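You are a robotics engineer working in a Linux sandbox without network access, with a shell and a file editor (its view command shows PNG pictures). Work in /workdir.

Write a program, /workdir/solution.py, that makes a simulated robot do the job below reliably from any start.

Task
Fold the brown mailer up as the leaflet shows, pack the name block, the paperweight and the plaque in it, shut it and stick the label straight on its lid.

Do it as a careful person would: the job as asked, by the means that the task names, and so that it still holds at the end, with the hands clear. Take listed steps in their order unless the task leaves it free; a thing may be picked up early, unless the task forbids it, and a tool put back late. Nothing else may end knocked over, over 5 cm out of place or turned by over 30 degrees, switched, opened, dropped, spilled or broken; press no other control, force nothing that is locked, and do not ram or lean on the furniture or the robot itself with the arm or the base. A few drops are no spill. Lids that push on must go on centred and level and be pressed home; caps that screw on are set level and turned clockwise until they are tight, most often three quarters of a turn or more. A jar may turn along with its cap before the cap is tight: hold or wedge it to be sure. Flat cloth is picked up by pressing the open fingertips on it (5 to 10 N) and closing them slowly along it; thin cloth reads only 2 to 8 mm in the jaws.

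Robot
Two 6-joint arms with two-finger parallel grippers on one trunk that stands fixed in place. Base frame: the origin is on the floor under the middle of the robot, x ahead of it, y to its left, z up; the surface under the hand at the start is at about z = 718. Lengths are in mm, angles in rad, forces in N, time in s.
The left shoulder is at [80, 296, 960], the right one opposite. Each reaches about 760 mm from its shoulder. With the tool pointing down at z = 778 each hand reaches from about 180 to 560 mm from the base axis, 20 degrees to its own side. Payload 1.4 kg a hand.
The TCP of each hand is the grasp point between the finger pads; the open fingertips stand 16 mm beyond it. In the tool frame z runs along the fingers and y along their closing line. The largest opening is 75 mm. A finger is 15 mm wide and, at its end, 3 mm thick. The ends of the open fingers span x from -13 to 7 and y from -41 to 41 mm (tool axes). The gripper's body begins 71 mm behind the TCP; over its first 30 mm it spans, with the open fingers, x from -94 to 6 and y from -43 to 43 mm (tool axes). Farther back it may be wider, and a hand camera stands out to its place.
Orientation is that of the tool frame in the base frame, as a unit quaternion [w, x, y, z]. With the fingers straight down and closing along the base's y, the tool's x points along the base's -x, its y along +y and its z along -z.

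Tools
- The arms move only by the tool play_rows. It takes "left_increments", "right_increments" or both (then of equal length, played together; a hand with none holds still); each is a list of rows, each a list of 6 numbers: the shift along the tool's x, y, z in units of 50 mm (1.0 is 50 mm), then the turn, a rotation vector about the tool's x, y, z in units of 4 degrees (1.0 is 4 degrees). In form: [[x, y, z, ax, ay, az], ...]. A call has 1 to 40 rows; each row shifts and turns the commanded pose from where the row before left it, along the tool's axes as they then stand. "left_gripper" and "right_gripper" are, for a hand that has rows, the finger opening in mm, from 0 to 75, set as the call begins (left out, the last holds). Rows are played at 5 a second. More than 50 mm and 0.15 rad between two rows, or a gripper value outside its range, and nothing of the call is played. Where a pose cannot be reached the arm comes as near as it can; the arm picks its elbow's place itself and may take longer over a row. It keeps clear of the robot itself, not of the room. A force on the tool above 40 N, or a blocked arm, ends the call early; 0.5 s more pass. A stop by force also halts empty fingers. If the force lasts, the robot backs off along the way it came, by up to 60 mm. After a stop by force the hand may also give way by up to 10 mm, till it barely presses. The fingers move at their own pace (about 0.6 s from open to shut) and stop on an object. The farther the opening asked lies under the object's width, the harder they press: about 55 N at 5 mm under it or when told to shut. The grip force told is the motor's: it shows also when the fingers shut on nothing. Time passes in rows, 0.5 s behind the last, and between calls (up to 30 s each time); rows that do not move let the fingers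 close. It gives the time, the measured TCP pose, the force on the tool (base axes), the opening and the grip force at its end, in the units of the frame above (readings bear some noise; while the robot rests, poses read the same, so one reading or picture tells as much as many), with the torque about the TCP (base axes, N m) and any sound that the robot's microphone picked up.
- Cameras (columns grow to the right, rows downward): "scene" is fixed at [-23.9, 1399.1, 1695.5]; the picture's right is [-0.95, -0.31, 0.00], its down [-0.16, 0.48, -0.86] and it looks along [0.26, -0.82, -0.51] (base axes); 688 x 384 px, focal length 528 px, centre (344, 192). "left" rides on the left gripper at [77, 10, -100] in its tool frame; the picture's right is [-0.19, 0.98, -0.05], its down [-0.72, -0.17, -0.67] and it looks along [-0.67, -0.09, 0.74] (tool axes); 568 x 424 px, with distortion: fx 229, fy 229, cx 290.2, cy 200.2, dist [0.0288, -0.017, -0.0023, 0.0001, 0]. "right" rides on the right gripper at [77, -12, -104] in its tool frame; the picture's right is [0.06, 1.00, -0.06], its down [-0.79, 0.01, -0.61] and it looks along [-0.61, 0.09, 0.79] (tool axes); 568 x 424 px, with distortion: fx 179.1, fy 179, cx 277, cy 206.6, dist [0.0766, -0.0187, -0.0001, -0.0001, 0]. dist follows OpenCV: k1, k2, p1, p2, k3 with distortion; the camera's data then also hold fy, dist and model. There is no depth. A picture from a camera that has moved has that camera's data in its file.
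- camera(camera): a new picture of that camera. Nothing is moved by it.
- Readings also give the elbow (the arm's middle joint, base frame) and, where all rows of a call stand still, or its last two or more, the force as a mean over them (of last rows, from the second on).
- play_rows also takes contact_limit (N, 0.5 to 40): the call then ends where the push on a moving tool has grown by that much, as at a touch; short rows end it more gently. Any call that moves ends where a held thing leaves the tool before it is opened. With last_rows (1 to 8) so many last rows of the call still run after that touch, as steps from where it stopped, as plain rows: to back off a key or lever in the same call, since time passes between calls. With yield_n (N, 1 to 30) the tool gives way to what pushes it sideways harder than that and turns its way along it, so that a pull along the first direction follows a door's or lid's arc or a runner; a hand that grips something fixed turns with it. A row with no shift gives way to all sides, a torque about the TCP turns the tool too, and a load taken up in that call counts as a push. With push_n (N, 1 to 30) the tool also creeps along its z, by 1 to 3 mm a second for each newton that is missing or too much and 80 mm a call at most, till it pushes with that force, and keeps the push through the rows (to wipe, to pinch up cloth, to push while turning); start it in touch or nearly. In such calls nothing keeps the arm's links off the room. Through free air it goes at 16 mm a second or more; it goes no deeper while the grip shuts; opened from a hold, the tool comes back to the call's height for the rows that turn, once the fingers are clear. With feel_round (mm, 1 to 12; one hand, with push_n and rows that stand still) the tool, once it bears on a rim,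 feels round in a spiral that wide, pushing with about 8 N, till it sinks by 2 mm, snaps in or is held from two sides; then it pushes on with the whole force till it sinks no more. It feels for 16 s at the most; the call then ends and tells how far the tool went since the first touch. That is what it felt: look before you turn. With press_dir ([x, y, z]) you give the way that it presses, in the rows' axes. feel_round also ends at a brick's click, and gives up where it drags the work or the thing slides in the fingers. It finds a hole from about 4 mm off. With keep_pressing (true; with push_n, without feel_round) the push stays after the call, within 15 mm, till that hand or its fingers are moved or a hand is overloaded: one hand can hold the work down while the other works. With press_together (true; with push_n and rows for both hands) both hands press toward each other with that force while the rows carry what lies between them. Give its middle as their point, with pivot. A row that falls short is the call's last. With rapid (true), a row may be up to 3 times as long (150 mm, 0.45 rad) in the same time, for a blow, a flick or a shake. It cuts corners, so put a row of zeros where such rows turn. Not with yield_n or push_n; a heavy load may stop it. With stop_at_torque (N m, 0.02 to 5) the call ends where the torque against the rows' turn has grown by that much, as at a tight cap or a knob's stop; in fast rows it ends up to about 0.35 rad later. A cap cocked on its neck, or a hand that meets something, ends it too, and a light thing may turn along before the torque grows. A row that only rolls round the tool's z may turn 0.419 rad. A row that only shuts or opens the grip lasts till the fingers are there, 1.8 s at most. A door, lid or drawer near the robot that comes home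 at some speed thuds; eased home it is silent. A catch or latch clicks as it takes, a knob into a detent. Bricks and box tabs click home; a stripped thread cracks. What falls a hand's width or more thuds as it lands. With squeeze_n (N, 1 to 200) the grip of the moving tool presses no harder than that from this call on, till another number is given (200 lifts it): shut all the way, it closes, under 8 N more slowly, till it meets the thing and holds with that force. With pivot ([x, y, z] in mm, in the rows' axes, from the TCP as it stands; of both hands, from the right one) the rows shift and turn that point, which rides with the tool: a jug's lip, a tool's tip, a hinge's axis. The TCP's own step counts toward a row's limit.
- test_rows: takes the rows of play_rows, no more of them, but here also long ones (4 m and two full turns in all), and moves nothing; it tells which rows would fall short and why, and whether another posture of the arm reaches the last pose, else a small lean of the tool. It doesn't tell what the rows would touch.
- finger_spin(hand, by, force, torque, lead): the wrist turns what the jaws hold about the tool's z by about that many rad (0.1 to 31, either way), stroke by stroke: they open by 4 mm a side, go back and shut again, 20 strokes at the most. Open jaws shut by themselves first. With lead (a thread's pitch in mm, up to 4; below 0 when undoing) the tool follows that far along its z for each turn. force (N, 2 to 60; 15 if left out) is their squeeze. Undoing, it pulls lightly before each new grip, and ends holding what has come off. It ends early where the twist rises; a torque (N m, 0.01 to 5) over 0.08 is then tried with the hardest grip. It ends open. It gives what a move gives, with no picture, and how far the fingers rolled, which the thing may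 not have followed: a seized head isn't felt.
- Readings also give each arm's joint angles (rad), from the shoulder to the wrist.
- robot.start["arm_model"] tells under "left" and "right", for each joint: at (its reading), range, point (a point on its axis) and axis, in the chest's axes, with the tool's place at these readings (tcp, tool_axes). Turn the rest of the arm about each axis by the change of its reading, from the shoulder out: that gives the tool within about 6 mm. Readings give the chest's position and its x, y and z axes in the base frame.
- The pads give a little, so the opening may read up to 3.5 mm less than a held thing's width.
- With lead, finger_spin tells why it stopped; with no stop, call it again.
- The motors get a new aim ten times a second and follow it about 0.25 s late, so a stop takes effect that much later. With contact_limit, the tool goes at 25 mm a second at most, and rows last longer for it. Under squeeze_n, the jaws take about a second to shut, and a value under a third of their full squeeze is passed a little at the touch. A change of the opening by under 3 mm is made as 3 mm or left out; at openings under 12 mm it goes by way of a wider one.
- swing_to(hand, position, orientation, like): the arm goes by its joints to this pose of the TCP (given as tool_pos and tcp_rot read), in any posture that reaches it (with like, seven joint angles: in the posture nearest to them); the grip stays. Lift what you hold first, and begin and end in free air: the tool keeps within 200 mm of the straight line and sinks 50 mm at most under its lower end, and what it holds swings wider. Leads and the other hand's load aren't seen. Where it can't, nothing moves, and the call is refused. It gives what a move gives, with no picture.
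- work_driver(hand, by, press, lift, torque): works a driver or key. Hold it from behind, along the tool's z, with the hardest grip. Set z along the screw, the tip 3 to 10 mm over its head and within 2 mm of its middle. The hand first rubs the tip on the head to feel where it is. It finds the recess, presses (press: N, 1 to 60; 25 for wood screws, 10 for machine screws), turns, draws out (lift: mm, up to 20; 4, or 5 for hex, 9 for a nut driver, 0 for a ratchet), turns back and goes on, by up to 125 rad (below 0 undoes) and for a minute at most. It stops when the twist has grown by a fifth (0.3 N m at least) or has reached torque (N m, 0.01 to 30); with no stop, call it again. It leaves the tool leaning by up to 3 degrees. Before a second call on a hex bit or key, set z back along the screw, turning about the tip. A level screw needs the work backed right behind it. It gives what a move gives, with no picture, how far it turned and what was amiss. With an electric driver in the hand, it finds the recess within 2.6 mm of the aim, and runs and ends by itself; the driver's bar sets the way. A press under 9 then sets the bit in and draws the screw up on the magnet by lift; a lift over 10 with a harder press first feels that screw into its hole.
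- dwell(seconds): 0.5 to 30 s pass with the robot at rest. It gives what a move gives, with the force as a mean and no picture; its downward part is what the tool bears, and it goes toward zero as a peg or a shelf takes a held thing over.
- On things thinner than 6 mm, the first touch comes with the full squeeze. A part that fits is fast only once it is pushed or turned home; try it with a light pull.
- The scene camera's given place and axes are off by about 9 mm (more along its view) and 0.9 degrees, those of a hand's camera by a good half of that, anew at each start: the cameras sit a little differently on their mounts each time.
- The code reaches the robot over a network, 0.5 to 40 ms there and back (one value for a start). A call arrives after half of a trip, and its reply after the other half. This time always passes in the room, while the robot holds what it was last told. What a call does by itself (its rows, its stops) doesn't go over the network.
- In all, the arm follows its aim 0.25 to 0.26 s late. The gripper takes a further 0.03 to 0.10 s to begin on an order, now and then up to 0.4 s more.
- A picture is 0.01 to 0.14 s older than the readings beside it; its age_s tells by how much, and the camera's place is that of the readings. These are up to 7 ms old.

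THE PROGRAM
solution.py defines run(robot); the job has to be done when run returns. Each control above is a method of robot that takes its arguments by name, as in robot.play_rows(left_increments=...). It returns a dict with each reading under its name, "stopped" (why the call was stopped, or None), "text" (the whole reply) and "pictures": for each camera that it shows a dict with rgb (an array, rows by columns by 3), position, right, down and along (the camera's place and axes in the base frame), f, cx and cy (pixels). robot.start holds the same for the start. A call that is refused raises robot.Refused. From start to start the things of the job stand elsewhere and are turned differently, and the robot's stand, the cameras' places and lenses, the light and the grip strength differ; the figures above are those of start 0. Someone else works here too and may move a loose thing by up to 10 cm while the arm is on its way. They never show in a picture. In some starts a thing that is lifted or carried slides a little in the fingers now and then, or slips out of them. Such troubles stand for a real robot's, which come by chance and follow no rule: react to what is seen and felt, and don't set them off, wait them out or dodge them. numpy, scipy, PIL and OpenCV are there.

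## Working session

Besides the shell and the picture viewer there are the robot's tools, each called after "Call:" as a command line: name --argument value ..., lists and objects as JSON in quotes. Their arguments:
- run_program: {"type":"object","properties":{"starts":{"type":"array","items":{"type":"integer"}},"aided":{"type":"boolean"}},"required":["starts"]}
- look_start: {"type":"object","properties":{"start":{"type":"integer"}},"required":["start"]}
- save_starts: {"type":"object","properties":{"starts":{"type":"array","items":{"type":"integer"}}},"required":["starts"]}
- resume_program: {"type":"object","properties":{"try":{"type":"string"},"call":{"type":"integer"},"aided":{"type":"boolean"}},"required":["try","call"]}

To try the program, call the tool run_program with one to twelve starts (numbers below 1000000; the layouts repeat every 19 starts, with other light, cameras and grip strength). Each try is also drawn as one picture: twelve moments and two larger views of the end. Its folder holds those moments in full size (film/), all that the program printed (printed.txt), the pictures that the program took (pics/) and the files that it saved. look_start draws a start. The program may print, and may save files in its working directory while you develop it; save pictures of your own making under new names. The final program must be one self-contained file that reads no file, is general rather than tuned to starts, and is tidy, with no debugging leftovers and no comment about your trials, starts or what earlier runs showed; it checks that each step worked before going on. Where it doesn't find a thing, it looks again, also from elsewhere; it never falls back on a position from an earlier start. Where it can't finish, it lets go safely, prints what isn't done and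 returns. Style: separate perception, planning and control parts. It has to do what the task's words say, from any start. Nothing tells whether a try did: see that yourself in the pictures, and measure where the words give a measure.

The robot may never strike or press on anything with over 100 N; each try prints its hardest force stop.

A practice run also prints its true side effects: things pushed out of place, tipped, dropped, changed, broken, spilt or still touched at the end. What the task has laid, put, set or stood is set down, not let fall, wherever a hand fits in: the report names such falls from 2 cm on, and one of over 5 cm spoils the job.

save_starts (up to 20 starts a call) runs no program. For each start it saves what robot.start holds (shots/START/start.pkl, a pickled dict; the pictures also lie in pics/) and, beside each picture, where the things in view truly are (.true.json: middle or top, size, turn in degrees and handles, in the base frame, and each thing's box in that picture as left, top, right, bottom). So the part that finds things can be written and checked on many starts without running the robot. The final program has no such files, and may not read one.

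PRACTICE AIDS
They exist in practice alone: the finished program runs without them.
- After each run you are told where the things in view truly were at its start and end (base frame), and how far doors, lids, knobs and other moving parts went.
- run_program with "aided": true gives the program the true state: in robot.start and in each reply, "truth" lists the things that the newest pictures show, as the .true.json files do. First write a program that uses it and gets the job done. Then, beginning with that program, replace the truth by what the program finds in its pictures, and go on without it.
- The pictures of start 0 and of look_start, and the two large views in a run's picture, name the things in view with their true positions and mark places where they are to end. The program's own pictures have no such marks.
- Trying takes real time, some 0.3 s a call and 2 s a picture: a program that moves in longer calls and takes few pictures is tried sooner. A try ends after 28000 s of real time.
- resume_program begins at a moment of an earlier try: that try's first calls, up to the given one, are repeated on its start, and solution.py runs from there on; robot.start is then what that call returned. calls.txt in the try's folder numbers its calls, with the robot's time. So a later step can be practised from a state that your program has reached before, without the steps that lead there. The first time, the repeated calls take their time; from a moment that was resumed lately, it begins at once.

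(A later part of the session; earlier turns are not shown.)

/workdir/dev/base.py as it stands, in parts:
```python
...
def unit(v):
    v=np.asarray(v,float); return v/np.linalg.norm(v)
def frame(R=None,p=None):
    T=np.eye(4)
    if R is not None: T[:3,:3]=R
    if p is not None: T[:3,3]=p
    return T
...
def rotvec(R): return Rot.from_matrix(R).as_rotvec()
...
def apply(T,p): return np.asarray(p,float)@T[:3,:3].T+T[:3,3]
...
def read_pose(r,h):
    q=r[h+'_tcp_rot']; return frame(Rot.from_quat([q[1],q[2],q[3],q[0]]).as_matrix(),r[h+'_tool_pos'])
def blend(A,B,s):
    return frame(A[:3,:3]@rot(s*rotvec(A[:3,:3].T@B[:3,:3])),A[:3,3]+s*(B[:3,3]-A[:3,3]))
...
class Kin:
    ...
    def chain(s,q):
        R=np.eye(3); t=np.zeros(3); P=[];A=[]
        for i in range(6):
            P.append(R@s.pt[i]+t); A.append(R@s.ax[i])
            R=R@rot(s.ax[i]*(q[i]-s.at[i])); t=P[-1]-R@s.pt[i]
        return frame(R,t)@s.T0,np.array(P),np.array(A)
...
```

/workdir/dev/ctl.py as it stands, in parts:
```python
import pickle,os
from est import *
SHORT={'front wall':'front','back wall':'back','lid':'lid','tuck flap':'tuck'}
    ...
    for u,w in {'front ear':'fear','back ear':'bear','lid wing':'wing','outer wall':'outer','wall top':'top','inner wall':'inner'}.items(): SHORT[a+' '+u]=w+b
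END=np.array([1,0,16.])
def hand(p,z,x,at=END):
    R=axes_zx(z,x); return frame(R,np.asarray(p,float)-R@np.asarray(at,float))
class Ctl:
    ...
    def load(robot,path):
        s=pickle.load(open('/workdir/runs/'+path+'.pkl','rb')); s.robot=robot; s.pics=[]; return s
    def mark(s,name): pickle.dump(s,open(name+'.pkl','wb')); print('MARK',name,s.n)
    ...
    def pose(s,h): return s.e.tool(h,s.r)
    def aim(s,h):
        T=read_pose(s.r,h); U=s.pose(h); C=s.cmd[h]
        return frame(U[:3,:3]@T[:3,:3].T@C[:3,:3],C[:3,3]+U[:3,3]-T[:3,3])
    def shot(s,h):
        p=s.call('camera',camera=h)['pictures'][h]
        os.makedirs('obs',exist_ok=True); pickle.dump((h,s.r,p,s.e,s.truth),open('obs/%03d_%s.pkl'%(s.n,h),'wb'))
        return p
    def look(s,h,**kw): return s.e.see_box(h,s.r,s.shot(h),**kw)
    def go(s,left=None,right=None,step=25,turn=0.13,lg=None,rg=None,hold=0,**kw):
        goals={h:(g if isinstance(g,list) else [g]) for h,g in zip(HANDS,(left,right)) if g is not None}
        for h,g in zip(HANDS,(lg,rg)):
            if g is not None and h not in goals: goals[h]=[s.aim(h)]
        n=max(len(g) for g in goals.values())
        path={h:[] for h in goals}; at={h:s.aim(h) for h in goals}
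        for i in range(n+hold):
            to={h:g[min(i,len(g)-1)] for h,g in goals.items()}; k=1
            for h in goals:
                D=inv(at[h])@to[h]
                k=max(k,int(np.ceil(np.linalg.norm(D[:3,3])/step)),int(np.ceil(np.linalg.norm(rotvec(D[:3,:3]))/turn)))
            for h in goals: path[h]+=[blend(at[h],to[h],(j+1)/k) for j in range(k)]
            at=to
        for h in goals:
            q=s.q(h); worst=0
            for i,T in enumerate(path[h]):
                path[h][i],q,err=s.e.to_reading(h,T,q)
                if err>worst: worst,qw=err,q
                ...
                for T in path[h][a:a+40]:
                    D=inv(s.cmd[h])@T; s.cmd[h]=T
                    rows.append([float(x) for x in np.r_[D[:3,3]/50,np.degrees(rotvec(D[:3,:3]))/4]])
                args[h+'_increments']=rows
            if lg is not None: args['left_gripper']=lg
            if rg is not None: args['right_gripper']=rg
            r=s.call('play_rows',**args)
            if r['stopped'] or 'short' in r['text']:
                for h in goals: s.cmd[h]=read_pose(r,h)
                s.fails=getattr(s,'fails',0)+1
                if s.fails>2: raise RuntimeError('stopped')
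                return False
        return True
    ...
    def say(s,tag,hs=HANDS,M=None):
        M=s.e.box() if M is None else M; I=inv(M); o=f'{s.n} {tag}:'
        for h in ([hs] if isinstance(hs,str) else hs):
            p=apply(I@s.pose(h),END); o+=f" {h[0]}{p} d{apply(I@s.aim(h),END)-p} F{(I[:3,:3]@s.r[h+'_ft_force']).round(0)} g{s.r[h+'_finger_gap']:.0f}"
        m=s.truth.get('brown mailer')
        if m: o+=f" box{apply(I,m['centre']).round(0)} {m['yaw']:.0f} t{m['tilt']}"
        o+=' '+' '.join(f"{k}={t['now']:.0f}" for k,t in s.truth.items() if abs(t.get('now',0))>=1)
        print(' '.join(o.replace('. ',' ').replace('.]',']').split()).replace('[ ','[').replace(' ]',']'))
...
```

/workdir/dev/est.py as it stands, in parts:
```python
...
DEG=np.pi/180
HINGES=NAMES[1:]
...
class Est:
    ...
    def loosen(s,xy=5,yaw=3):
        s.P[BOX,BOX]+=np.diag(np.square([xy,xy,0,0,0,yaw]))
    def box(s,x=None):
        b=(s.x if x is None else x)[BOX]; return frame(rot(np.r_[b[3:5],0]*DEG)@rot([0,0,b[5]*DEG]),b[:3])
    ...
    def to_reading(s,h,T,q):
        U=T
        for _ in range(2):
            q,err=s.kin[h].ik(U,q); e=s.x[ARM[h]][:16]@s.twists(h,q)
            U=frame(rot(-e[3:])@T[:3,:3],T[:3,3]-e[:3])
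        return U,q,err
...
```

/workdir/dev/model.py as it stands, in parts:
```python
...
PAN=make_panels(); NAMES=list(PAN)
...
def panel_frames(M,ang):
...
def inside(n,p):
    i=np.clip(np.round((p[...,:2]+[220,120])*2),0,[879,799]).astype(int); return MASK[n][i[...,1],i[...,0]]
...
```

Call:
run_program --starts '[0,1,3,5]' --aided true

```text
start 0: the program ran to its end; ended at 24 s after 3 calls; force stops 0; side effects: none; picture: runs/019_start0/film.png
truly, at the start (base frame, mm): brown mailer middle [348.0, 55.0, 719.0], turned -104.0 degrees; name block middle [280.0, 279.0, 727.0], turned -32.0 degrees; brown mailer inside top [352.0, 54.0, 721.0], turned -104.0 degrees; paperweight middle [506.0, 215.0, 726.0], turned 172.0 degrees; plaque middle [595.0, 267.0, 726.0], turned -151.0 degrees; label middle [557.0, -175.0, 793.0], turned -118.0 degrees; brown mailer left front ear middle [298.0, 179.0, 719.0], turned to -0.0 degrees (shut 90.0, open 0.0); brown mailer left inner wall middle [392.0, 226.0, 719.0], turned to 0.0 degrees (shut 90.0, open 0.0); brown mailer left wall top middle [385.0, 197.0, 719.0], turned to 0.0 degrees (shut 90.0, open 0.0); brown mailer left outer wall middle [377.0, 167.0, 719.0], turned to -0.0 degrees (shut 90.0, open 0.0); brown mailer right front ear middle [244.0, -30.0, 719.0], turned to -0.0 degrees (shut 90.0, open 0.0); brown mailer right outer wall middle [319.0, -58.0, 719.0], turned to -0.0 degrees (shut 90.0, open 0.0); brown mailer right wall top middle [312.0, -88.0, 719.0], turned to 0.0 degrees (shut 90.0, open 0.0); brown mailer right inner wall middle [304.0, -117.0, 719.0], turned to 0.0 degrees (shut 90.0, open 0.0); brown mailer front wall middle [270.0, 75.0, 719.0], turned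 to 0.0 degrees (shut 90.0, open 0.0); brown mailer right back ear middle [398.0, -70.0, 719.0], turned to 0.0 degrees (shut 90.0, open 0.0)
truly, at the end (base frame, mm): brown mailer middle [348.0, 55.0, 719.0], turned -104.0 degrees; name block middle [280.0, 279.0, 727.0], turned -32.0 degrees; brown mailer inside top [352.0, 54.0, 721.0], turned -104.0 degrees; paperweight middle [506.0, 215.0, 726.0], turned 172.0 degrees; plaque middle [595.0, 267.0, 726.0], turned -151.0 degrees; label middle [557.0, -175.0, 793.0], turned -118.0 degrees; brown mailer right front ear middle [244.0, -30.0, 719.0], turned to -0.0 degrees (shut 90.0, open 0.0); brown mailer right outer wall middle [319.0, -58.0, 719.0], turned to -0.0 degrees (shut 90.0, open 0.0); brown mailer right wall top middle [312.0, -88.0, 719.0], turned to 0.0 degrees (shut 90.0, open 0.0); brown mailer right inner wall middle [304.0, -117.0, 719.0], turned to 0.0 degrees (shut 90.0, open 0.0); brown mailer left front ear middle [298.0, 179.0, 719.0], turned to -0.0 degrees (shut 90.0, open 0.0); brown mailer front wall middle [270.0, 75.0, 719.0], turned to 0.0 degrees (shut 90.0, open 0.0); brown mailer left inner wall middle [392.0, 226.0, 719.0], turned to 0.0 degrees (shut 90.0, open 0.0); brown mailer left wall top middle [385.0, 197.0, 719.0], turned to 0.0 degrees (shut 90.0, open 0.0); brown mailer left outer wall middle [377.0, 167.0, 719.0], turned to -0.0 degrees (shut 90.0, open 0.0); brown mailer right back ear middle [398.0, -70.0, 719.0], turned to 0.0 degrees (shut 90.0, open 0.0)
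truly, parts that move: brown mailer left front ear turns from 90 (shut) to 0 (open) degrees: -0 at the start, -0 to -0 on the way, -0 at the end; brown mailer left inner wall turns from 90 (shut) to 0 (open) degrees: 0 at the start, 0 to 0 on the way, 0 at the end; brown mailer left wall top turns from 90 (shut) to 0 (open) degrees: 0 at the start, 0 to 0 on the way, 0 at the end; brown mailer left outer wall turns from 90 (shut) to 0 (open) degrees: -0 at the start, -0 to -0 on the way, -0 at the end; brown mailer right front ear turns from 90 (shut) to 0 (open) degrees: -0 at the start, -0 to -0 on the way, -0 at the end; brown mailer right outer wall turns from 90 (shut) to 0 (open) degrees: -0 at the start, -0 to -0 on the way, -0 at the end; brown mailer right wall top turns from 90 (shut) to 0 (open) degrees: 0 at the start, 0 to 0 on the way, 0 at the end; brown mailer right inner wall turns from 90 (shut) to 0 (open) degrees: 0 at the start, 0 to 0 on the way, 0 at the end
2753 7.9 4.7 0.6

start 1: the program ran to its end; ended at 24 s after 3 calls; force stops 0; side effects: none; picture: runs/019_start1/film.png
truly, at the start (base frame, mm): brown mailer middle [268.0, 51.0, 714.0], turned -99.0 degrees; name block middle [263.0, 327.0, 722.0], turned -121.0 degrees; brown mailer inside top [272.0, 50.0, 716.0], turned -99.0 degrees; paperweight middle [461.0, 191.0, 721.0], turned -138.0 degrees; plaque middle [355.0, 290.0, 721.0], turned -44.0 degrees; label middle [353.0, -410.0, 788.0], turned -89.0 degrees; brown mailer left inner wall middle [295.0, 226.0, 714.0], turned to 0.0 degrees (shut 90.0, open 0.0); brown mailer left wall top middle [290.0, 196.0, 714.0], turned to 0.0 degrees (shut 90.0, open 0.0); brown mailer left back ear middle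 [363.0, 146.0, 714.0], turned to 0.0 degrees (shut 90.0, open 0.0); brown mailer right outer wall middle [250.0, -64.0, 714.0], turned to -0.0 degrees (shut 90.0, open 0.0); brown mailer left outer wall middle [286.0, 166.0, 714.0], turned to -0.0 degrees (shut 90.0, open 0.0); brown mailer right wall top middle [246.0, -94.0, 714.0], turned to 0.0 degrees (shut 90.0, open 0.0); brown mailer right back ear middle [330.0, -68.0, 714.0], turned to 0.0 degrees (shut 90.0, open 0.0); brown mailer right front ear middle [173.0, -44.0, 714.0], turned to -0.0 degrees (shut 90.0, open 0.0); brown mailer left lid wing middle [442.0, 122.0, 714.0], turned to 0.0 degrees (shut 90.0, open 0.0); brown mailer right inner wall middle [241.0, -124.0, 714.0], turned to 0.0 degrees (shut 90.0, open 0.0)
truly, at the end (base frame, mm): brown mailer middle [268.0, 51.0, 714.0], turned -99.0 degrees; name block middle [263.0, 327.0, 722.0], turned -121.0 degrees; brown mailer inside top [272.0, 50.0, 716.0], turned -99.0 degrees; paperweight middle [461.0, 191.0, 721.0], turned -138.0 degrees; plaque middle [355.0, 290.0, 721.0], turned -44.0 degrees; label middle [353.0, -410.0, 788.0], turned -89.0 degrees; brown mailer right outer wall middle [250.0, -64.0, 714.0], turned to -0.0 degrees (shut 90.0, open 0.0); brown mailer right wall top middle [246.0, -94.0, 714.0], turned to 0.0 degrees (shut 90.0, open 0.0); brown mailer right back ear middle [330.0, -68.0, 714.0], turned to 0.0 degrees (shut 90.0, open 0.0); brown mailer left inner wall middle [295.0, 226.0, 714.0], turned to 0.0 degrees (shut 90.0, open 0.0); brown mailer right front ear middle [173.0, -44.0, 714.0], turned to -0.0 degrees (shut 90.0, open 0.0); brown mailer right inner wall middle [241.0, -124.0, 714.0], turned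 to 0.0 degrees (shut 90.0, open 0.0); brown mailer back wall middle [348.0, 39.0, 714.0], turned to -0.0 degrees (shut 90.0, open 0.0); brown mailer left wall top middle [290.0, 196.0, 714.0], turned to 0.0 degrees (shut 90.0, open 0.0); brown mailer front wall middle [188.0, 63.0, 714.0], turned to 0.0 degrees (shut 90.0, open 0.0); brown mailer left back ear middle [363.0, 146.0, 714.0], turned to 0.0 degrees (shut 90.0, open 0.0)
truly, parts that move: brown mailer left inner wall turns from 90 (shut) to 0 (open) degrees: 0 at the start, 0 to 0 on the way, 0 at the end; brown mailer left wall top turns from 90 (shut) to 0 (open) degrees: 0 at the start, 0 to 0 on the way, 0 at the end; brown mailer left back ear turns from 90 (shut) to 0 (open) degrees: 0 at the start, 0 to 0 on the way, 0 at the end; brown mailer right outer wall turns from 90 (shut) to 0 (open) degrees: -0 at the start, -0 to -0 on the way, -0 at the end; brown mailer left outer wall turns from 90 (shut) to 0 (open) degrees: -0 at the start, -0 to -0 on the way, -0 at the end; brown mailer right wall top turns from 90 (shut) to 0 (open) degrees: 0 at the start, 0 to 0 on the way, 0 at the end; brown mailer right back ear turns from 90 (shut) to 0 (open) degrees: 0 at the start, 0 to 0 on the way, 0 at the end; brown mailer right front ear turns from 90 (shut) to 0 (open) degrees: -0 at the start, -0 to -0 on the way, -0 at the end
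2753 7.9 4.7 1.0

start 3: the program ran to its end; ended at 23 s after 3 calls; force stops 0; side effects: none; picture: runs/019_start3/film.png
truly, at the start (base frame, mm): brown mailer middle [435.0, -40.0, 731.0], turned -28.0 degrees; name block middle [375.0, 213.0, 738.0], turned 95.0 degrees; brown mailer inside top [437.0, -36.0, 732.0], turned -28.0 degrees; paperweight middle [597.0, 316.0, 737.0], turned -91.0 degrees; plaque middle [504.0, 346.0, 737.0], turned 166.0 degrees; label middle [477.0, -305.0, 805.0], turned -62.0 degrees; brown mailer left front ear middle [302.0, -60.0, 731.0], turned to -0.0 degrees (shut 90.0, open 0.0); brown mailer left outer wall middle [333.0, 14.0, 731.0], turned to -0.0 degrees (shut 90.0, open 0.0); brown mailer front wall middle [398.0, -111.0, 731.0], turned to 0.0 degrees (shut 90.0, open 0.0); brown mailer left wall top middle [305.0, 29.0, 731.0], turned to 0.0 degrees (shut 90.0, open 0.0); brown mailer left inner wall middle [278.0, 43.0, 731.0], turned to 0.0 degrees (shut 90.0, open 0.0); brown mailer left back ear middle [376.0, 81.0, 731.0], turned to 0.0 degrees (shut 90.0, open 0.0); brown mailer back wall middle [473.0, 32.0, 731.0], turned to -0.0 degrees (shut 90.0, open 0.0); brown mailer right front ear middle [494.0, -160.0, 731.0], turned to -0.0 degrees (shut 90.0, open 0.0); brown mailer left lid wing middle [424.0, 148.0, 731.0], turned to 0.0 degrees (shut 90.0, open 0.0); brown mailer right outer wall middle [538.0, -94.0, 731.0], turned to -0.0 degrees (shut 90.0, open 0.0)
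truly, at the end (base frame, mm): brown mailer middle [435.0, -40.0, 731.0], turned -28.0 degrees; name block middle [375.0, 213.0, 738.0], turned 95.0 degrees; brown mailer inside top [437.0, -36.0, 732.0], turned -28.0 degrees; paperweight middle [597.0, 316.0, 737.0], turned -91.0 degrees; plaque middle [504.0, 346.0, 737.0], turned 166.0 degrees; label middle [477.0, -305.0, 805.0], turned -62.0 degrees; brown mailer left front ear middle [302.0, -60.0, 731.0], turned to -0.0 degrees (shut 90.0, open 0.0); brown mailer left outer wall middle [333.0, 14.0, 731.0], turned to -0.0 degrees (shut 90.0, open 0.0); brown mailer front wall middle [398.0, -111.0, 731.0], turned to 0.0 degrees (shut 90.0, open 0.0); brown mailer left wall top middle [305.0, 29.0, 731.0], turned to 0.0 degrees (shut 90.0, open 0.0); brown mailer left inner wall middle [278.0, 43.0, 731.0], turned to 0.0 degrees (shut 90.0, open 0.0); brown mailer left back ear middle [376.0, 81.0, 731.0], turned to 0.0 degrees (shut 90.0, open 0.0); brown mailer back wall middle [473.0, 32.0, 731.0], turned to -0.0 degrees (shut 90.0, open 0.0); brown mailer right front ear middle [494.0, -160.0, 731.0], turned to -0.0 degrees (shut 90.0, open 0.0); brown mailer right outer wall middle [538.0, -94.0, 731.0], turned to -0.0 degrees (shut 90.0, open 0.0); brown mailer left lid wing middle [424.0, 148.0, 731.0], turned to 0.0 degrees (shut 90.0, open 0.0)
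truly, parts that move: brown mailer left front ear turns from 90 (shut) to 0 (open) degrees: -0 at the start, -0 to -0 on the way, -0 at the end; brown mailer left outer wall turns from 90 (shut) to 0 (open) degrees: -0 at the start, -0 to -0 on the way, -0 at the end; brown mailer front wall turns from 90 (shut) to 0 (open) degrees: 0 at the start, 0 to 0 on the way, 0 at the end; brown mailer left wall top turns from 90 (shut) to 0 (open) degrees: 0 at the start, 0 to 0 on the way, 0 at the end; brown mailer left inner wall turns from 90 (shut) to 0 (open) degrees: 0 at the start, 0 to 0 on the way, 0 at the end; brown mailer left back ear turns from 90 (shut) to 0 (open) degrees: 0 at the start, 0 to 0 on the way, 0 at the end; brown mailer back wall turns from 90 (shut) to 0 (open) degrees: -0 at the start, -0 to -0 on the way, -0 at the end; brown mailer right front ear turns from 90 (shut) to 0 (open) degrees: -0 at the start, -0 to -0 on the way, -0 at the end
2754 7.9 4.0 0.6

start 5: the program ran to its end; ended at 24 s after 3 calls; force stops 0; side effects: none; picture: runs/019_start5/film.png
truly, at the start (base frame, mm): brown mailer middle [424.0, 35.0, 727.0], turned -129.0 degrees; name block middle [550.0, 258.0, 735.0], turned -27.0 degrees; brown mailer inside top [427.0, 32.0, 729.0], turned -129.0 degrees; paperweight middle [452.0, 266.0, 734.0], turned 74.0 degrees; plaque middle [660.0, 200.0, 734.0], turned -131.0 degrees; label middle [504.0, -354.0, 801.0], turned -87.0 degrees; brown mailer right wall top middle [332.0, -80.0, 727.0], turned to 0.0 degrees (shut 90.0, open 0.0); brown mailer right inner wall middle [313.0, -104.0, 727.0], turned to 0.0 degrees (shut 90.0, open 0.0); brown mailer right outer wall middle [352.0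, -56.0, 727.0], turned to -0.0 degrees (shut 90.0, open 0.0); brown mailer right front ear middle [294.0, 0.0, 727.0], turned to -0.0 degrees (shut 90.0, open 0.0); brown mailer right back ear middle [419.0, -100.0, 727.0], turned to 0.0 degrees (shut 90.0, open 0.0); brown mailer left front ear middle [430.0, 169.0, 727.0], turned to -0.0 degrees (shut 90.0, open 0.0); brown mailer front wall middle [361.0, 85.0, 727.0], turned to 0.0 degrees (shut 90.0, open 0.0); brown mailer right lid wing middle [489.0, -142.0, 727.0], turned to 0.0 degrees (shut 90.0, open 0.0); brown mailer back wall middle [488.0, -16.0, 727.0], turned to -0.0 degrees (shut 90.0, open 0.0); brown mailer left outer wall middle [497.0, 125.0, 727.0], turned to -0.0 degrees (shut 90.0, open 0.0)
truly, at the end (base frame, mm): brown mailer middle [424.0, 35.0, 727.0], turned -129.0 degrees; name block middle [550.0, 258.0, 735.0], turned -27.0 degrees; brown mailer inside top [427.0, 32.0, 729.0], turned -129.0 degrees; paperweight middle [452.0, 266.0, 734.0], turned 74.0 degrees; plaque middle [660.0, 200.0, 734.0], turned -131.0 degrees; label middle [504.0, -354.0, 801.0], turned -87.0 degrees; brown mailer right wall top middle [332.0, -80.0, 727.0], turned to 0.0 degrees (shut 90.0, open 0.0); brown mailer right inner wall middle [313.0, -104.0, 727.0], turned to 0.0 degrees (shut 90.0, open 0.0); brown mailer right outer wall middle [352.0, -56.0, 727.0], turned to -0.0 degrees (shut 90.0, open 0.0); brown mailer right front ear middle [294.0, 0.0, 727.0], turned to -0.0 degrees (shut 90.0, open 0.0); brown mailer right back ear middle [419.0, -100.0, 727.0], turned to 0.0 degrees (shut 90.0, open 0.0); brown mailer front wall middle [361.0, 85.0, 727.0], turned to 0.0 degrees (shut 90.0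, open 0.0); brown mailer right lid wing middle [489.0, -142.0, 727.0], turned to 0.0 degrees (shut 90.0, open 0.0); brown mailer back wall middle [488.0, -16.0, 727.0], turned to -0.0 degrees (shut 90.0, open 0.0); brown mailer left front ear middle [430.0, 169.0, 727.0], turned to -0.0 degrees (shut 90.0, open 0.0); brown mailer lid middle [549.0, -66.0, 727.0], turned to -0.0 degrees (shut 90.0, open 0.0)
truly, parts that move: brown mailer right wall top turns from 90 (shut) to 0 (open) degrees: 0 at the start, 0 to 0 on the way, 0 at the end; brown mailer right inner wall turns from 90 (shut) to 0 (open) degrees: 0 at the start, 0 to 0 on the way, 0 at the end; brown mailer right outer wall turns from 90 (shut) to 0 (open) degrees: -0 at the start, -0 to -0 on the way, -0 at the end; brown mailer right front ear turns from 90 (shut) to 0 (open) degrees: -0 at the start, -0 to -0 on the way, -0 at the end; brown mailer right back ear turns from 90 (shut) to 0 (open) degrees: 0 at the start, 0 to 0 on the way, 0 at the end; brown mailer left front ear turns from 90 (shut) to 0 (open) degrees: -0 at the start, -0 to -0 on the way, -0 at the end; brown mailer front wall turns from 90 (shut) to 0 (open) degrees: 0 at the start, 0 to 0 on the way, 0 at the end; brown mailer right lid wing turns from 90 (shut) to 0 (open) degrees: 0 at the start, 0 to 0 on the way, 0 at the end
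2754 7.7 4.6 0.9
```

```bash
cd /workdir && cat > dev/shape.py <<'E'
from est import *
# finger sections: z, least x, thickness
FINGER=np.array([(-71,-94,23),(-50,-92,21),(-40,-62,17),(-25,-40,11),(-10,-25,6),(5,-13,3.5),(16,-4,2.5)])
BLOCKS=np.array([[(-94,-45,-101),(6,45,-71)],[(-74,-30,-185),(-14,30,-101)],[(-94,-22,-130),(-70,22,-101)],[(70,-22,-120),(98,22,-92)],[(-14,-12,-122),(70,12,-100)]],float)
def box_dist(p,lo,hi):
    d=np.maximum(lo-p,p-hi); return np.linalg.norm(np.maximum(d,0),axis=-1)+np.minimum(d.max(-1),0)
def hand_dist(p,gap):
    z=p[...,2]; x0=np.interp(z,FINGER[:,0],FINGER[:,1]); t=np.interp(z,FINGER[:,0],FINGER[:,2]); y=abs(p[...,1])-gap/2
    d=np.stack([np.maximum(.7*(x0-p[...,0]),p[...,0]-6),np.maximum(-y,y-t),np.maximum(z-16,-71-z)],-1)
    out=np.linalg.norm(np.maximum(d,0),axis=-1)+np.minimum(d.max(-1),0)
    for lo,hi in BLOCKS: out=np.minimum(out,box_dist(p,lo,hi))
    return out
def hand_points(gap):
    P=[(x,k*(gap/2+t),z) for z,x0,t in FINGER for x in np.linspace(x0,6,2+int(-x0/30)) for k in (-1,1)]
    for lo,hi in BLOCKS:
        g=[np.linspace(a,b,2+int((b-a)/35)) for a,b in zip(lo,hi)]
        P+=[p for p in np.stack(np.meshgrid(*g),-1).reshape(-1,3) if ((p==lo)|(p==hi)).sum()>=2]
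    return np.array(P,float)
def panel_points(step=6):
    out={}
    for n in NAMES:
        o=np.array(PAN[n][3],float); g=np.stack(np.meshgrid(*[np.arange(a+step/2,b,step) for a,b in zip(o.min(0),o.max(0))]),-1).reshape(-1,2)
        e=np.concatenate([np.linspace(a,b,2+int(np.linalg.norm(b-a)/3)) for a,b in zip(o,np.roll(o,-1,0))]); g=np.vstack([g[inside(n,g)],e]); out[n]=np.c_[g,0*g[:,0]]
    return out
PPTS=panel_points()
def panel_gaps(T,gap,ang,M=np.eye(4),under=8):
    F=panel_frames(M,ang); d={n:hand_dist(apply(inv(T)@F[n],PPTS[n]),gap).min()-1.5 for n in NAMES}
    d['table']=apply(inv(M)@T,hand_points(gap)[hand_points(gap)[:,2]<0])[:,2].min()+1.5
    return {n:int(round(v)) for n,v in d.items() if v<under}
def hands_gap(A,ga,B,gb):
    return min(hand_dist(apply(inv(A)@B,hand_points(gb)),ga).min(),hand_dist(apply(inv(B)@A,hand_points(ga)),gb).min())
E
python - <<'E'
import re
s=open('/workdir/dev/ctl.py').read()
s=s.replace("from est import *","from shape import *")
s=s.replace("""        for h in goals:
            q=s.q(h); worst=0""","""        gp={h:s.r[h+'_finger_gap'] if g is None else g for h,g in zip(HANDS,(lg,rg))}
        N=len(next(iter(path.values()))); PP={h:path.get(h) or [s.pose(h)]*N for h in HANDS}
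        d=[hands_gap(a,gp['left'],b,gp['right']) for a,b in zip(PP['left'],PP['right'])]
        if min(d)<10: print('   HANDS near',round(min(d)),np.argmin(d),N)
        for h in goals:
            q=s.q(h); worst=0""")
s+='''
def sync(c,show=False):
    """aided: take the mailer's state from the truth"""
    m=c.truth.get('brown mailer')
    if m: c.e.x[44:46]=m['centre'][:2]; c.e.x[49]=m['yaw']
    for i,n in enumerate(HINGES):
        if n in c.truth: c.e.x[ANG.start+i]=c.truth[n]['now']
    return c.e.box()
def lean(az,a):
    """tool z when the wrist leans by a toward azimuth az"""
    return [-np.sin(a*DEG)*np.cos(az*DEG),-np.sin(a*DEG)*np.sin(az*DEG),-np.cos(a*DEG)]
def dirn(az): return np.array([np.cos(az*DEG),np.sin(az*DEG),0])
def up(T,z): return frame(p=[0,0,z])@T
'''
open('/workdir/dev/ctl.py','w').write(s)
E
cat > solution.py <<'E'
import sys,time; sys.path.insert(0,'/workdir/dev')
from ctl import *
def run(robot):
    c=Ctl.load(robot,'006_start0/cal'); M=c.e.box()
    G=frame(rot([0,0,-90*DEG]),[360,0,M[2,3]])
    H=lambda M,k,z:M@hand([k*115,0,z],[0,0,-1],[0,-1,0])
    c.go(left=[H(M,-1,40),H(M,-1,10),H(M,-1,-1)],right=[H(M,1,40),H(M,1,10),H(M,1,-1)],lg=0,rg=0); c.say('press')
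    P=[blend(M,G,s) for s in np.linspace(0,1,8)]
    c.go(left=[H(p,-1,-1) for p in P],right=[H(p,1,-1) for p in P]); c.say('drag',M=G)
    c.go(left=H(G,-1,60),right=H(G,1,60)); c.say('up',M=G)
    sync(c); c.e.loosen(2,1); print(c.look('left'),c.look('right')); M=c.e.box(); c.say('seen',[])
    c.mark('flat')
    R=lambda p:M@hand(p,lean(20,40),dirn(-70))
    c.go(right=[R([0,0,30]),R([0,0,5]),R([0,0,-8])])
    for pre,l0,l1,f1 in [(20,0,35,12),(26,-10,40,10),(26,10,50,8)]:
        L=lambda p,a=l0:M@hand(p,lean(-90,a),[-1,0,0],[1,3,16])
        c.go(left=[L([-55,-118,30]),L([-55,-112,10]),L([-55,-111,3]),L([-55,-110,-1])])
        c.go(left=L([-55,-107.5+pre,-1]),step=4); c.say('push')
        P=lambda f:L([-55,-53.5+pre*min(1,1.5-f/40)-54*np.cos(f*DEG),54*np.sin(f*DEG)],l0+(l1-l0)*min(1,f/f1))
        c.go(left=[P(f) for f in np.linspace(0,36,10)[1:]]); c.say('f36')
        c.shot('left')
        if c.truth['front']['now']>15: break
        c.go(left=L([-55,-118,40]))
    c.mark('a')
E
```

```text
(no output)
```

Call:
resume_program --try "006_start0" --call 15 --aided true

```text
start 0: the program crashed; ended at 44 s after 19 calls; force stops 1, the hardest at 46 N; side effects: none; picture: runs/020_start0/film.png
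truly, at the start (base frame, mm): brown mailer middle [348.0, 55.0, 719.0], turned -104.0 degrees; name block middle [280.0, 279.0, 727.0], turned -32.0 degrees; brown mailer inside top [352.0, 54.0, 721.0], turned -104.0 degrees; paperweight middle [506.0, 215.0, 726.0], turned 172.0 degrees; plaque middle [595.0, 267.0, 726.0], turned -151.0 degrees; label middle [557.0, -175.0, 793.0], turned -118.0 degrees; brown mailer left front ear middle [298.0, 179.0, 719.0], turned to -0.0 degrees (shut 90.0, open 0.0); brown mailer left inner wall middle [392.0, 226.0, 719.0], turned to 0.0 degrees (shut 90.0, open 0.0); brown mailer left wall top middle [385.0, 197.0, 719.0], turned to 0.0 degrees (shut 90.0, open 0.0); brown mailer left outer wall middle [377.0, 167.0, 719.0], turned to -0.0 degrees (shut 90.0, open 0.0); brown mailer right front ear middle [244.0, -30.0, 719.0], turned to -0.0 degrees (shut 90.0, open 0.0); brown mailer right outer wall middle [319.0, -58.0, 719.0], turned to -0.0 degrees (shut 90.0, open 0.0); brown mailer right wall top middle [312.0, -88.0, 719.0], turned to 0.0 degrees (shut 90.0, open 0.0); brown mailer right inner wall middle [304.0, -117.0, 719.0], turned to 0.0 degrees (shut 90.0, open 0.0); brown mailer front wall middle [270.0, 75.0, 719.0], turned to 0.0 degrees (shut 90.0, open 0.0); brown mailer right back ear middle [398.0, -70.0, 719.0], turned to 0.0 degrees (shut 90.0, open 0.0)
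truly, at the end (base frame, mm): brown mailer middle [351.0, 36.0, 719.0], turned -97.0 degrees; name block middle [280.0, 279.0, 727.0], turned -32.0 degrees; brown mailer inside top [355.0, 35.0, 721.0], turned -97.0 degrees; paperweight middle [506.0, 215.0, 726.0], turned 172.0 degrees; plaque middle [595.0, 267.0, 726.0], turned -151.0 degrees; label middle [557.0, -175.0, 793.0], turned -118.0 degrees; brown mailer front wall middle [271.0, 46.0, 719.0], turned to -0.1 degrees (shut 90.0, open 0.0); brown mailer back wall middle [432.0, 26.0, 719.0], turned to 0.0 degrees (shut 90.0, open 0.0); brown mailer left front ear middle [286.0, 153.0, 719.0], turned to 0.0 degrees (shut 90.0, open 0.0); brown mailer right outer wall middle [337.0, -80.0, 719.0], turned to 0.0 degrees (shut 90.0, open 0.0); brown mailer right back ear middle [417.0, -82.0, 719.0], turned to 0.0 degrees (shut 90.0, open 0.0); brown mailer right front ear middle [259.0, -62.0, 719.0], turned to 0.0 degrees (shut 90.0, open 0.0); brown mailer right wall top middle [333.0, -110.0, 719.0], turned to 0.1 degrees (shut 90.0, open 0.0); brown mailer left outer wall middle [365.0, 151.0, 719.0], turned to 0.0 degrees (shut 90.0, open 0.0); brown mailer left back ear middle [444.0, 133.0, 719.0], turned to 0.0 degrees (shut 90.0, open 0.0); brown mailer right inner wall middle [329.0, -140.0, 719.0], turned to -0.0 degrees (shut 90.0, open 0.0)
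truly, parts that move: brown mailer left front ear turns from 90 (shut) to 0 (open) degrees: -0 at the start, -0 to -0 on the way, 0 at the end; brown mailer left inner wall turns from 90 (shut) to 0 (open) degrees: 0 at the start, 0 to 0 on the way, -0 at the end; brown mailer left wall top turns from 90 (shut) to 0 (open) degrees: 0 at the start, 0 to 0.1 on the way, 0.1 at the end; brown mailer left outer wall turns from 90 (shut) to 0 (open) degrees: -0 at the start, -0 to -0 on the way, 0 at the end; brown mailer right front ear turns from 90 (shut) to 0 (open) degrees: -0 at the start, -0 to -0 on the way, 0 at the end; brown mailer right outer wall turns from 90 (shut) to 0 (open) degrees: -0 at the start, -0 to -0 on the way, 0 at the end; brown mailer right wall top turns from 90 (shut) to 0 (open) degrees: 0 at the start, 0 to 0.1 on the way, 0.1 at the end; brown mailer right inner wall turns from 90 (shut) to 0 (open) degrees: 0 at the start, 0 to 0 on the way, -0 at the end
16 press: l[-114 -0.5 1.2] d[-1 0.4 -2.2] F[-1 -1 7] g0 r[115.5 -0 1.1] d[-0.5 -0 -2.1] F[1 2 8] g0 box[0 -0 0] -104 t0
17 drag: l[-124.1 -0.9 1.2] d[9.2 0.9 -2.3] F[-4 -2 7] g0 r[108.8 -4.7 1.2] d[6.3 4.6 -2.4] F[-1 -4 5] g0 box[-18 -8 0] -95 t0
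18 up: l[-117.8 -0.8 59] d[2.8 0.8 1] F[-0 1 -2] g0 r[114.1 -0.2 58.6] d[0.9 0.2 1.3] F[-1 0 -2] g0 box[-18 -8 0] -95 t0
97 113
20 seen: box[-1 -0 0] -95 t0
MARK flat 20
23 push: l[-59.6 -103.9 -0.1] d[5 13.5 -1] F[-2 -5 2] g0 r[-3.3 -1.6 1.2] d[3.4 1.4 -9.3] F[2 2 8] g0 box[-9 2 0] -96 t0
   > 24 left hand out of reach, approached as far as the arm can: row 6 (row 6: the arm would meet the robot's body; short by 1.0 mm and 0.105 rad)
24 f36: l[-55.4 -93.1 5.8] d[0 0 -0] F[1 0 -1] g0 r[-4 -0.7 1.2] d[4 0.4 -9.2] F[3 2 8] g0 box[-9 4 0] -98 t0
28 push: l[-54.9 -84 1.5] d[-0.1 -0.5 -1.9] F[-1 -4 3] g0 r[-4.3 -1.2 1.2] d[4.3 0.9 -9.2] F[2 2 7] g0 box[-11 2 0] -98 t0
   > 29 left hand out of reach, approached as far as the arm can: row 7 (row 7: the arm would meet the robot's body; short by 1.0 mm and 0.087 rad)
29 f36: l[-53.7 -81.3 7.9] d[0 -0 0] F[-0 -0 1] g0 r[-4.2 -1.1 1.1] d[4.2 0.8 -9.1] F[2 3 8] g0 box[-13 2 0] -97 t0
33 push: l[-59 -113.3 -2.3] d[4.6 29 0.6] F[3 -12 19] g0 r[-4.2 -1 0.9] d[4.2 0.7 -8.9] F[3 2 8] g0 box[-17 -1 0] -97 t0
   > 34 left hand out of reach, approached as far as the arm can: row 4 (row 4: the arm would meet the robot's body; short by 2.0 mm and 0.122 rad)
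   > 34 stops so far: 1, the hardest at 46 N
   > 34 stopped in row 4 (left hand): the force on the tool passed its limit at 46 N (the readings are from after the stop); the commanded pose is now the measured one
Traceback (most recent call last):
  File "solution.py", line 20, in run
    c.go(left=[P(f) for f in np.linspace(0,36,10)[1:]]); c.say('f36')
    ~~~~^^^^^^^^^^^^^^^^^^^^^^^^^^^^^^^^^^^^^^^^^^^^^^^
  File "/workdir/dev/ctl.py", line 74, in go
    if s.fails>2: raise RuntimeError('stopped')
                  ^^^^^^^^^^^^^^^^^^^^^^^^^^^^^
RuntimeError: stopped
```

```bash
cd /workdir && cat > /tmp/k.py <<'E'
import sys,glob; sys.path.insert(0,'/workdir/dev')
from ctl import *
np.set_printoptions(precision=2)
for f in sorted(glob.glob('runs/0*/[a-f].pkl')):
    c=pickle.load(open(f,'rb'))
    for h in HANDS:
        F=np.array(c.r[h+'_ft_force']); 
        if np.linalg.norm(F)<6: continue
        k=c.e.kin[h]; q=c.q(h); T,P,A=k.chain(q); q0,_=k.ik(read_pose(c.r,h),q); qc,_=k.ik(c.cmd[h],q)
        tau=-(np.cross(A,T[:3,3]-P)@F/1000+A@np.array(c.r[h+'_ft_torque']))
        print(f[5:],h[0],F,tau,(qc-q0)*100)
E
python /tmp/k.py
```

```text
006_start0/a.pkl r [-4.3 -8.8 31.1] [ 1.02 11.07  3.31 -1.02  0.48  0.08] [ 0.2   3.07  0.84 -5.65  1.41  0.57]
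008_start0/a.pkl r [-0.9 -1.6 10.3] [ 0.2   4.46  1.82 -0.37  0.39 -0.11] [ 0.21  0.91  1.21 -2.86  1.64 -0.83]
012_start0/a.pkl l [3.6 9.6 2.8] [ 3.25  0.04 -1.44 -0.88 -0.94 -0.39] [0. 0. 0. 0. 0. 0.]
012_start0/a.pkl r [ 5.5 -1.9 -2. ] [ 1.57 -0.57  0.4  -0.08 -0.59  0.21] [ 0.35  0.14 -1.03 -0.17 -3.23 -1.06]
014_start0/a.pkl r [-2.2 -7.7 26.4] [ 1.37  9.58  3.16 -0.69  0.23  0.14] [ 0.21  2.47  0.81 -5.46  0.47  0.92]
015_start0/a.pkl r [-0.9 -6.2 20.1] [ 1.39  7.4   2.56 -0.42  0.07  0.14] [ 0.12  2.07  0.38 -3.19  1.24  0.51]
016_start0/a.pkl r [-1.7 -5.9 20.5] [ 1.06  7.49  2.52 -0.48  0.18  0.1 ] [ 0.13  2.03  0.46 -3.23  1.24  0.52]
017_start0/a.pkl r [-1.3 -5.9 19.8] [ 1.22  7.25  2.46 -0.45  0.13  0.07] [ 0.14  1.9   0.53 -2.88  1.51  0.48]
018_start0/a.pkl r [-3.2 -6.  14.2] [ 0.74  3.86  0.25 -0.11  0.54 -0.11] [ 0.02  1.65 -0.69  1.26  1.71 -0.84]
```

```bash
cd /workdir && python - <<'E'
s=open('/workdir/dev/ctl.py').read()
a=s.index("    def go(s,"); b=s.index("        N=len(next(iter(path.values())))\n        for a in range(0,N,40):")
s=s[:a]+'''    def go(s,left=None,right=None,step=25,turn=0.12,lg=None,rg=None,hold=0,**kw):
        if not hasattr(s,'goal'): s.goal={h:(s.pose(h),np.zeros(3)) for h in HANDS}
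        goals={h:[k if isinstance(k,tuple) else (k,np.zeros(3)) for k in (g if isinstance(g,list) else [g])] for h,g in zip(HANDS,(left,right)) if g is not None}
        for h,g in zip(HANDS,(lg,rg)):
            if g is not None and h not in goals: goals[h]=[s.goal[h]]
        n=max(len(g) for g in goals.values())
        path={h:[] for h in goals}; load={h:[] for h in goals}; at=dict(s.goal)
        for i in range(n+hold):
            to={h:g[min(i,len(g)-1)] for h,g in goals.items()}; k=1
            for h in goals:
                D=inv(at[h][0])@to[h][0]
                k=max(k,int(np.ceil(np.linalg.norm(D[:3,3])/step)),int(np.ceil(np.linalg.norm(rotvec(D[:3,:3]))/turn+np.linalg.norm(to[h][1]-at[h][1])/8)))
            for h in goals:
                path[h]+=[blend(at[h][0],to[h][0],(j+1)/k) for j in range(k)]
                load[h]+=[at[h][1]+(to[h][1]-at[h][1])*(j+1)/k for j in range(k)]
            at=to
        s.goal.update(at)
        gp={h:s.r[h+'_finger_gap'] if g is None else g for h,g in zip(HANDS,(lg,rg))}
        N=len(next(iter(path.values()))); PP={h:path.get(h) or [s.pose(h)]*N for h in HANDS}
        d=[hands_gap(a,gp['left'],b,gp['right']) for a,b in zip(PP['left'],PP['right'])]
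        if min(d)<10: print('   HANDS near',round(min(d)),np.argmin(d),N)
        for h in goals:
            q=s.q(h); worst=0
            for i,T in enumerate(path[h]):
                path[h][i],q,err=s.e.to_reading(h,T,q)
                if err>worst: worst,qw=err,q
                if load[h][i].any():
                    U,P,A=s.e.kin[h].chain(q); dq=GIVE*(np.cross(A,apply(U,END)-P)@load[h][i]/1000)
                    path[h][i]=path[h][i]@inv(U)@s.e.kin[h].fk(q+dq)
            if worst>2: print('   UNREACHABLE',h,round(worst,1),np.round(qw,2).tolist())
'''+s[b:]
s=s.replace("for h in goals: s.cmd[h]=read_pose(r,h)\n","for h in goals: s.cmd[h]=read_pose(r,h); s.goal[h]=(s.pose(h),np.zeros(3))\n")
s=s.replace("END=np.array([1,0,16.])","END=np.array([1,0,16.]); GIVE=1/np.array([330,320,250,15.5,15.5,15.5])")
s=s.replace("d{apply(I@s.aim(h),END)-p}","d{apply(I@s.goal[h][0],END)-p}")
s=s.replace("if s.fails>2","if s.fails>1")
open('/workdir/dev/ctl.py','w').write(s)
E
cat > solution.py <<'E'
import sys,time; sys.path.insert(0,'/workdir/dev')
from ctl import *
def run(robot):
    c=Ctl.load(robot,'006_start0/cal'); M=c.e.box(); Z=np.array([0,0,-1.])
    for G,f in ((frame(rot([0,0,-90*DEG]),[330,0,M[2,3]]),10),(frame(rot([0,0,-45*DEG]),[330,-60,M[2,3]]),6),(frame(rot([0,0,0]),[360,-70,M[2,3]]),14)):
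        H=blend(M,G,.5); pt={k:apply(inv(H),H[:3,3]+[0,k*85,0])+[0,0,1.3] for k in (1,-1)}
        K=lambda B,k,z=0:hand(apply(B,pt[k])+[0,0,z],lean(k*90,10),[-1,0,0])
        c.go(left=[K(M,1,30),K(M,1,5),(K(M,1),f*Z)],right=[K(M,-1,30),K(M,-1,5),(K(M,-1),f*Z)],lg=0,rg=0); c.say('press',M=M)
        P=[blend(M,G,s) for s in np.linspace(0,1,12)]
        tr=lambda k:[(K(b,k),f*(Z+.4*unit(K(b,k)[:3,3]-K(a,k)[:3,3]))) for a,b in zip(P,P[1:])]
        c.go(left=tr(1),right=tr(-1)); c.say('drag',M=G); c.say('drag',M=sync(c))
        c.go(left=[K(G,1),K(G,1,30)],right=[K(G,-1),K(G,-1,30)]); c.say('up',[],M=G); M=sync(c)
    c.go(left=K(G,1,70),right=K(G,-1,70))
    c.e.loosen(2,1); print(c.look('left'),c.look('right')); M=c.e.box(); c.say('seen',[])
    c.mark('flat')
E
```

```text
(no output)
```

Call:
resume_program --try "006_start0" --call 15 --aided true

```text
start 0: the program crashed; ended at 29 s after 8 calls; force stops 0; side effects: prize box back is still touched; picture: runs/021_start0/film.png
truly, at the start (base frame, mm): brown mailer middle [348.0, 55.0, 719.0], turned -104.0 degrees; name block middle [280.0, 279.0, 727.0], turned -32.0 degrees; brown mailer inside top [352.0, 54.0, 721.0], turned -104.0 degrees; paperweight middle [506.0, 215.0, 726.0], turned 172.0 degrees; plaque middle [595.0, 267.0, 726.0], turned -151.0 degrees; label middle [557.0, -175.0, 793.0], turned -118.0 degrees; brown mailer left front ear middle [298.0, 179.0, 719.0], turned to -0.0 degrees (shut 90.0, open 0.0); brown mailer left inner wall middle [392.0, 226.0, 719.0], turned to 0.0 degrees (shut 90.0, open 0.0); brown mailer left wall top middle [385.0, 197.0, 719.0], turned to 0.0 degrees (shut 90.0, open 0.0); brown mailer left outer wall middle [377.0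, 167.0, 719.0], turned to -0.0 degrees (shut 90.0, open 0.0); brown mailer right front ear middle [244.0, -30.0, 719.0], turned to -0.0 degrees (shut 90.0, open 0.0); brown mailer right outer wall middle [319.0, -58.0, 719.0], turned to -0.0 degrees (shut 90.0, open 0.0); brown mailer right wall top middle [312.0, -88.0, 719.0], turned to 0.0 degrees (shut 90.0, open 0.0); brown mailer right inner wall middle [304.0, -117.0, 719.0], turned to 0.0 degrees (shut 90.0, open 0.0); brown mailer front wall middle [270.0, 75.0, 719.0], turned to 0.0 degrees (shut 90.0, open 0.0); brown mailer right back ear middle [398.0, -70.0, 719.0], turned to 0.0 degrees (shut 90.0, open 0.0)
truly, at the end (base frame, mm): brown mailer middle [284.0, -52.0, 719.0], turned -86.0 degrees; name block middle [280.0, 279.0, 727.0], turned -32.0 degrees; brown mailer inside top [288.0, -52.0, 721.0], turned -86.0 degrees; paperweight middle [506.0, 215.0, 726.0], turned 172.0 degrees; plaque middle [595.0, 267.0, 726.0], turned -151.0 degrees; label middle [557.0, -175.0, 793.0], turned -118.0 degrees; brown mailer left back ear middle [357.0, 61.0, 719.0], turned to 0.0 degrees (shut 90.0, open 0.0); brown mailer right front ear middle [212.0, -166.0, 719.0], turned to 0.0 degrees (shut 90.0, open 0.0); brown mailer back wall middle [365.0, -47.0, 719.0], turned to 0.0 degrees (shut 90.0, open 0.0); brown mailer front wall middle [204.0, -58.0, 719.0], turned to 0.0 degrees (shut 90.0, open 0.0); brown mailer left outer wall middle [277.0, 63.0, 719.0], turned to 0.0 degrees (shut 90.0, open 0.0); brown mailer right outer wall middle [292.0, -168.0, 719.0], turned to 0.0 degrees (shut 90.0, open 0.0); brown mailer left wall top middle [274.0, 94.0, 719.0], turned to 0.0 degrees (shut 90.0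, open 0.0); brown mailer left lid wing middle [439.0, 55.0, 719.0], turned to 0.0 degrees (shut 90.0, open 0.0); brown mailer right wall top middle [295.0, -199.0, 719.0], turned to 0.1 degrees (shut 90.0, open 0.0); brown mailer lid middle [445.0, -41.0, 719.0], turned to 0.0 degrees (shut 90.0, open 0.0)
truly, parts that move: brown mailer left front ear turns from 90 (shut) to 0 (open) degrees: -0 at the start, -0 to -0 on the way, 0 at the end; brown mailer left inner wall turns from 90 (shut) to 0 (open) degrees: 0 at the start, 0 to 0 on the way, 0 at the end; brown mailer left wall top turns from 90 (shut) to 0 (open) degrees: 0 at the start, 0 to 0 on the way, 0 at the end; brown mailer left outer wall turns from 90 (shut) to 0 (open) degrees: -0 at the start, -0 to -0 on the way, 0 at the end; brown mailer right front ear turns from 90 (shut) to 0 (open) degrees: -0 at the start, -0 to -0 on the way, 0 at the end; brown mailer right outer wall turns from 90 (shut) to 0 (open) degrees: -0 at the start, -0 to -0 on the way, 0 at the end; brown mailer right wall top turns from 90 (shut) to 0 (open) degrees: 0 at the start, 0 to 0.1 on the way, 0.1 at the end; brown mailer right inner wall turns from 90 (shut) to 0 (open) degrees: 0 at the start, 0 to 0 on the way, 0 at the end
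16 press: l[-88.7 -10.4 0.7] d[4.4 0 0.6] F[-2 -3 12] g0 r[87.9 12.8 0.1] d[-3.6 -2.4 1.2] F[4 -1 15] g0 box[0 -0 0] -104 t0
17 drag: l[-95.9 -3 0.6] d[11.5 -7.4 0.7] F[-9 6 22] g0 r[80.5 11.4 0.7] d[3.8 -0.9 0.6] F[-5 2 11] g0 box[-17 4 0] -96 t0
17 drag: l[-77.7 -15.2 0.6] d[12.3 -6.1 0.7] F[-10 5 22] g0 r[96.2 17.5 0.7] d[3.9 -0.5 0.6] F[-6 2 11] g0 box[0 -0 0] -96 t0
18 up: box[-15 3 0] -96 t0
19 press: l[-81.1 26.1 -0] d[1 2.3 1.3] F[-0 -3 3] g0 r[83 -27.6 1.1] d[-2.9 -0.8 0.2] F[-0 0 5] g0 box[0 -0 0] -95 t0
20 drag: l[-83 66.7 -1.7] d[2.9 -38.3 3] F[-3 13 18] g0 r[82.7 -33.1 1.5] d[-2.6 4.8 -0.2] F[-0 -4 10] g0 box[-30 7 0] -80 t0
20 drag: l[-77.9 18.3 -1.7] d[24.3 -29.8 3] F[-9 9 18] g0 r[115.1 31.5 1.5] d[-4.9 2.4 -0.2] F[2 -4 10] g0 box[0 -0 0] -80 t0
21 up: box[-37 -27 0] -86 t0
   > 22 right hand out of reach, approached as far as the arm can: row 8 (row 8: the arm would meet the robot's body; short by 13.0 mm and 0.0 rad)
22 press: l[-59.1 62.9 7.6] d[0 0 0] F[0 -1 2] g0 r[58.1 -64.1 20.1] d[0 0 0] F[-0 0 2] g0 box[0 -0 0] -86 t0
   > 23 right hand out of reach, approached as far as the arm can: row 1 (row 1: the arm would meet the robot's body; short by 26.0 mm and 0.07 rad)
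Traceback (most recent call last):
  File "solution.py", line 11, in run
    c.go(left=tr(1),right=tr(-1)); c.say('drag',M=G); c.say('drag',M=sync(c))
    ~~~~^^^^^^^^^^^^^^^^^^^^^^^^^
  File "/workdir/dev/ctl.py", line 81, in go
    if s.fails>1: raise RuntimeError('stopped')
                  ^^^^^^^^^^^^^^^^^^^^^^^^^^^^^
RuntimeError: stopped
```

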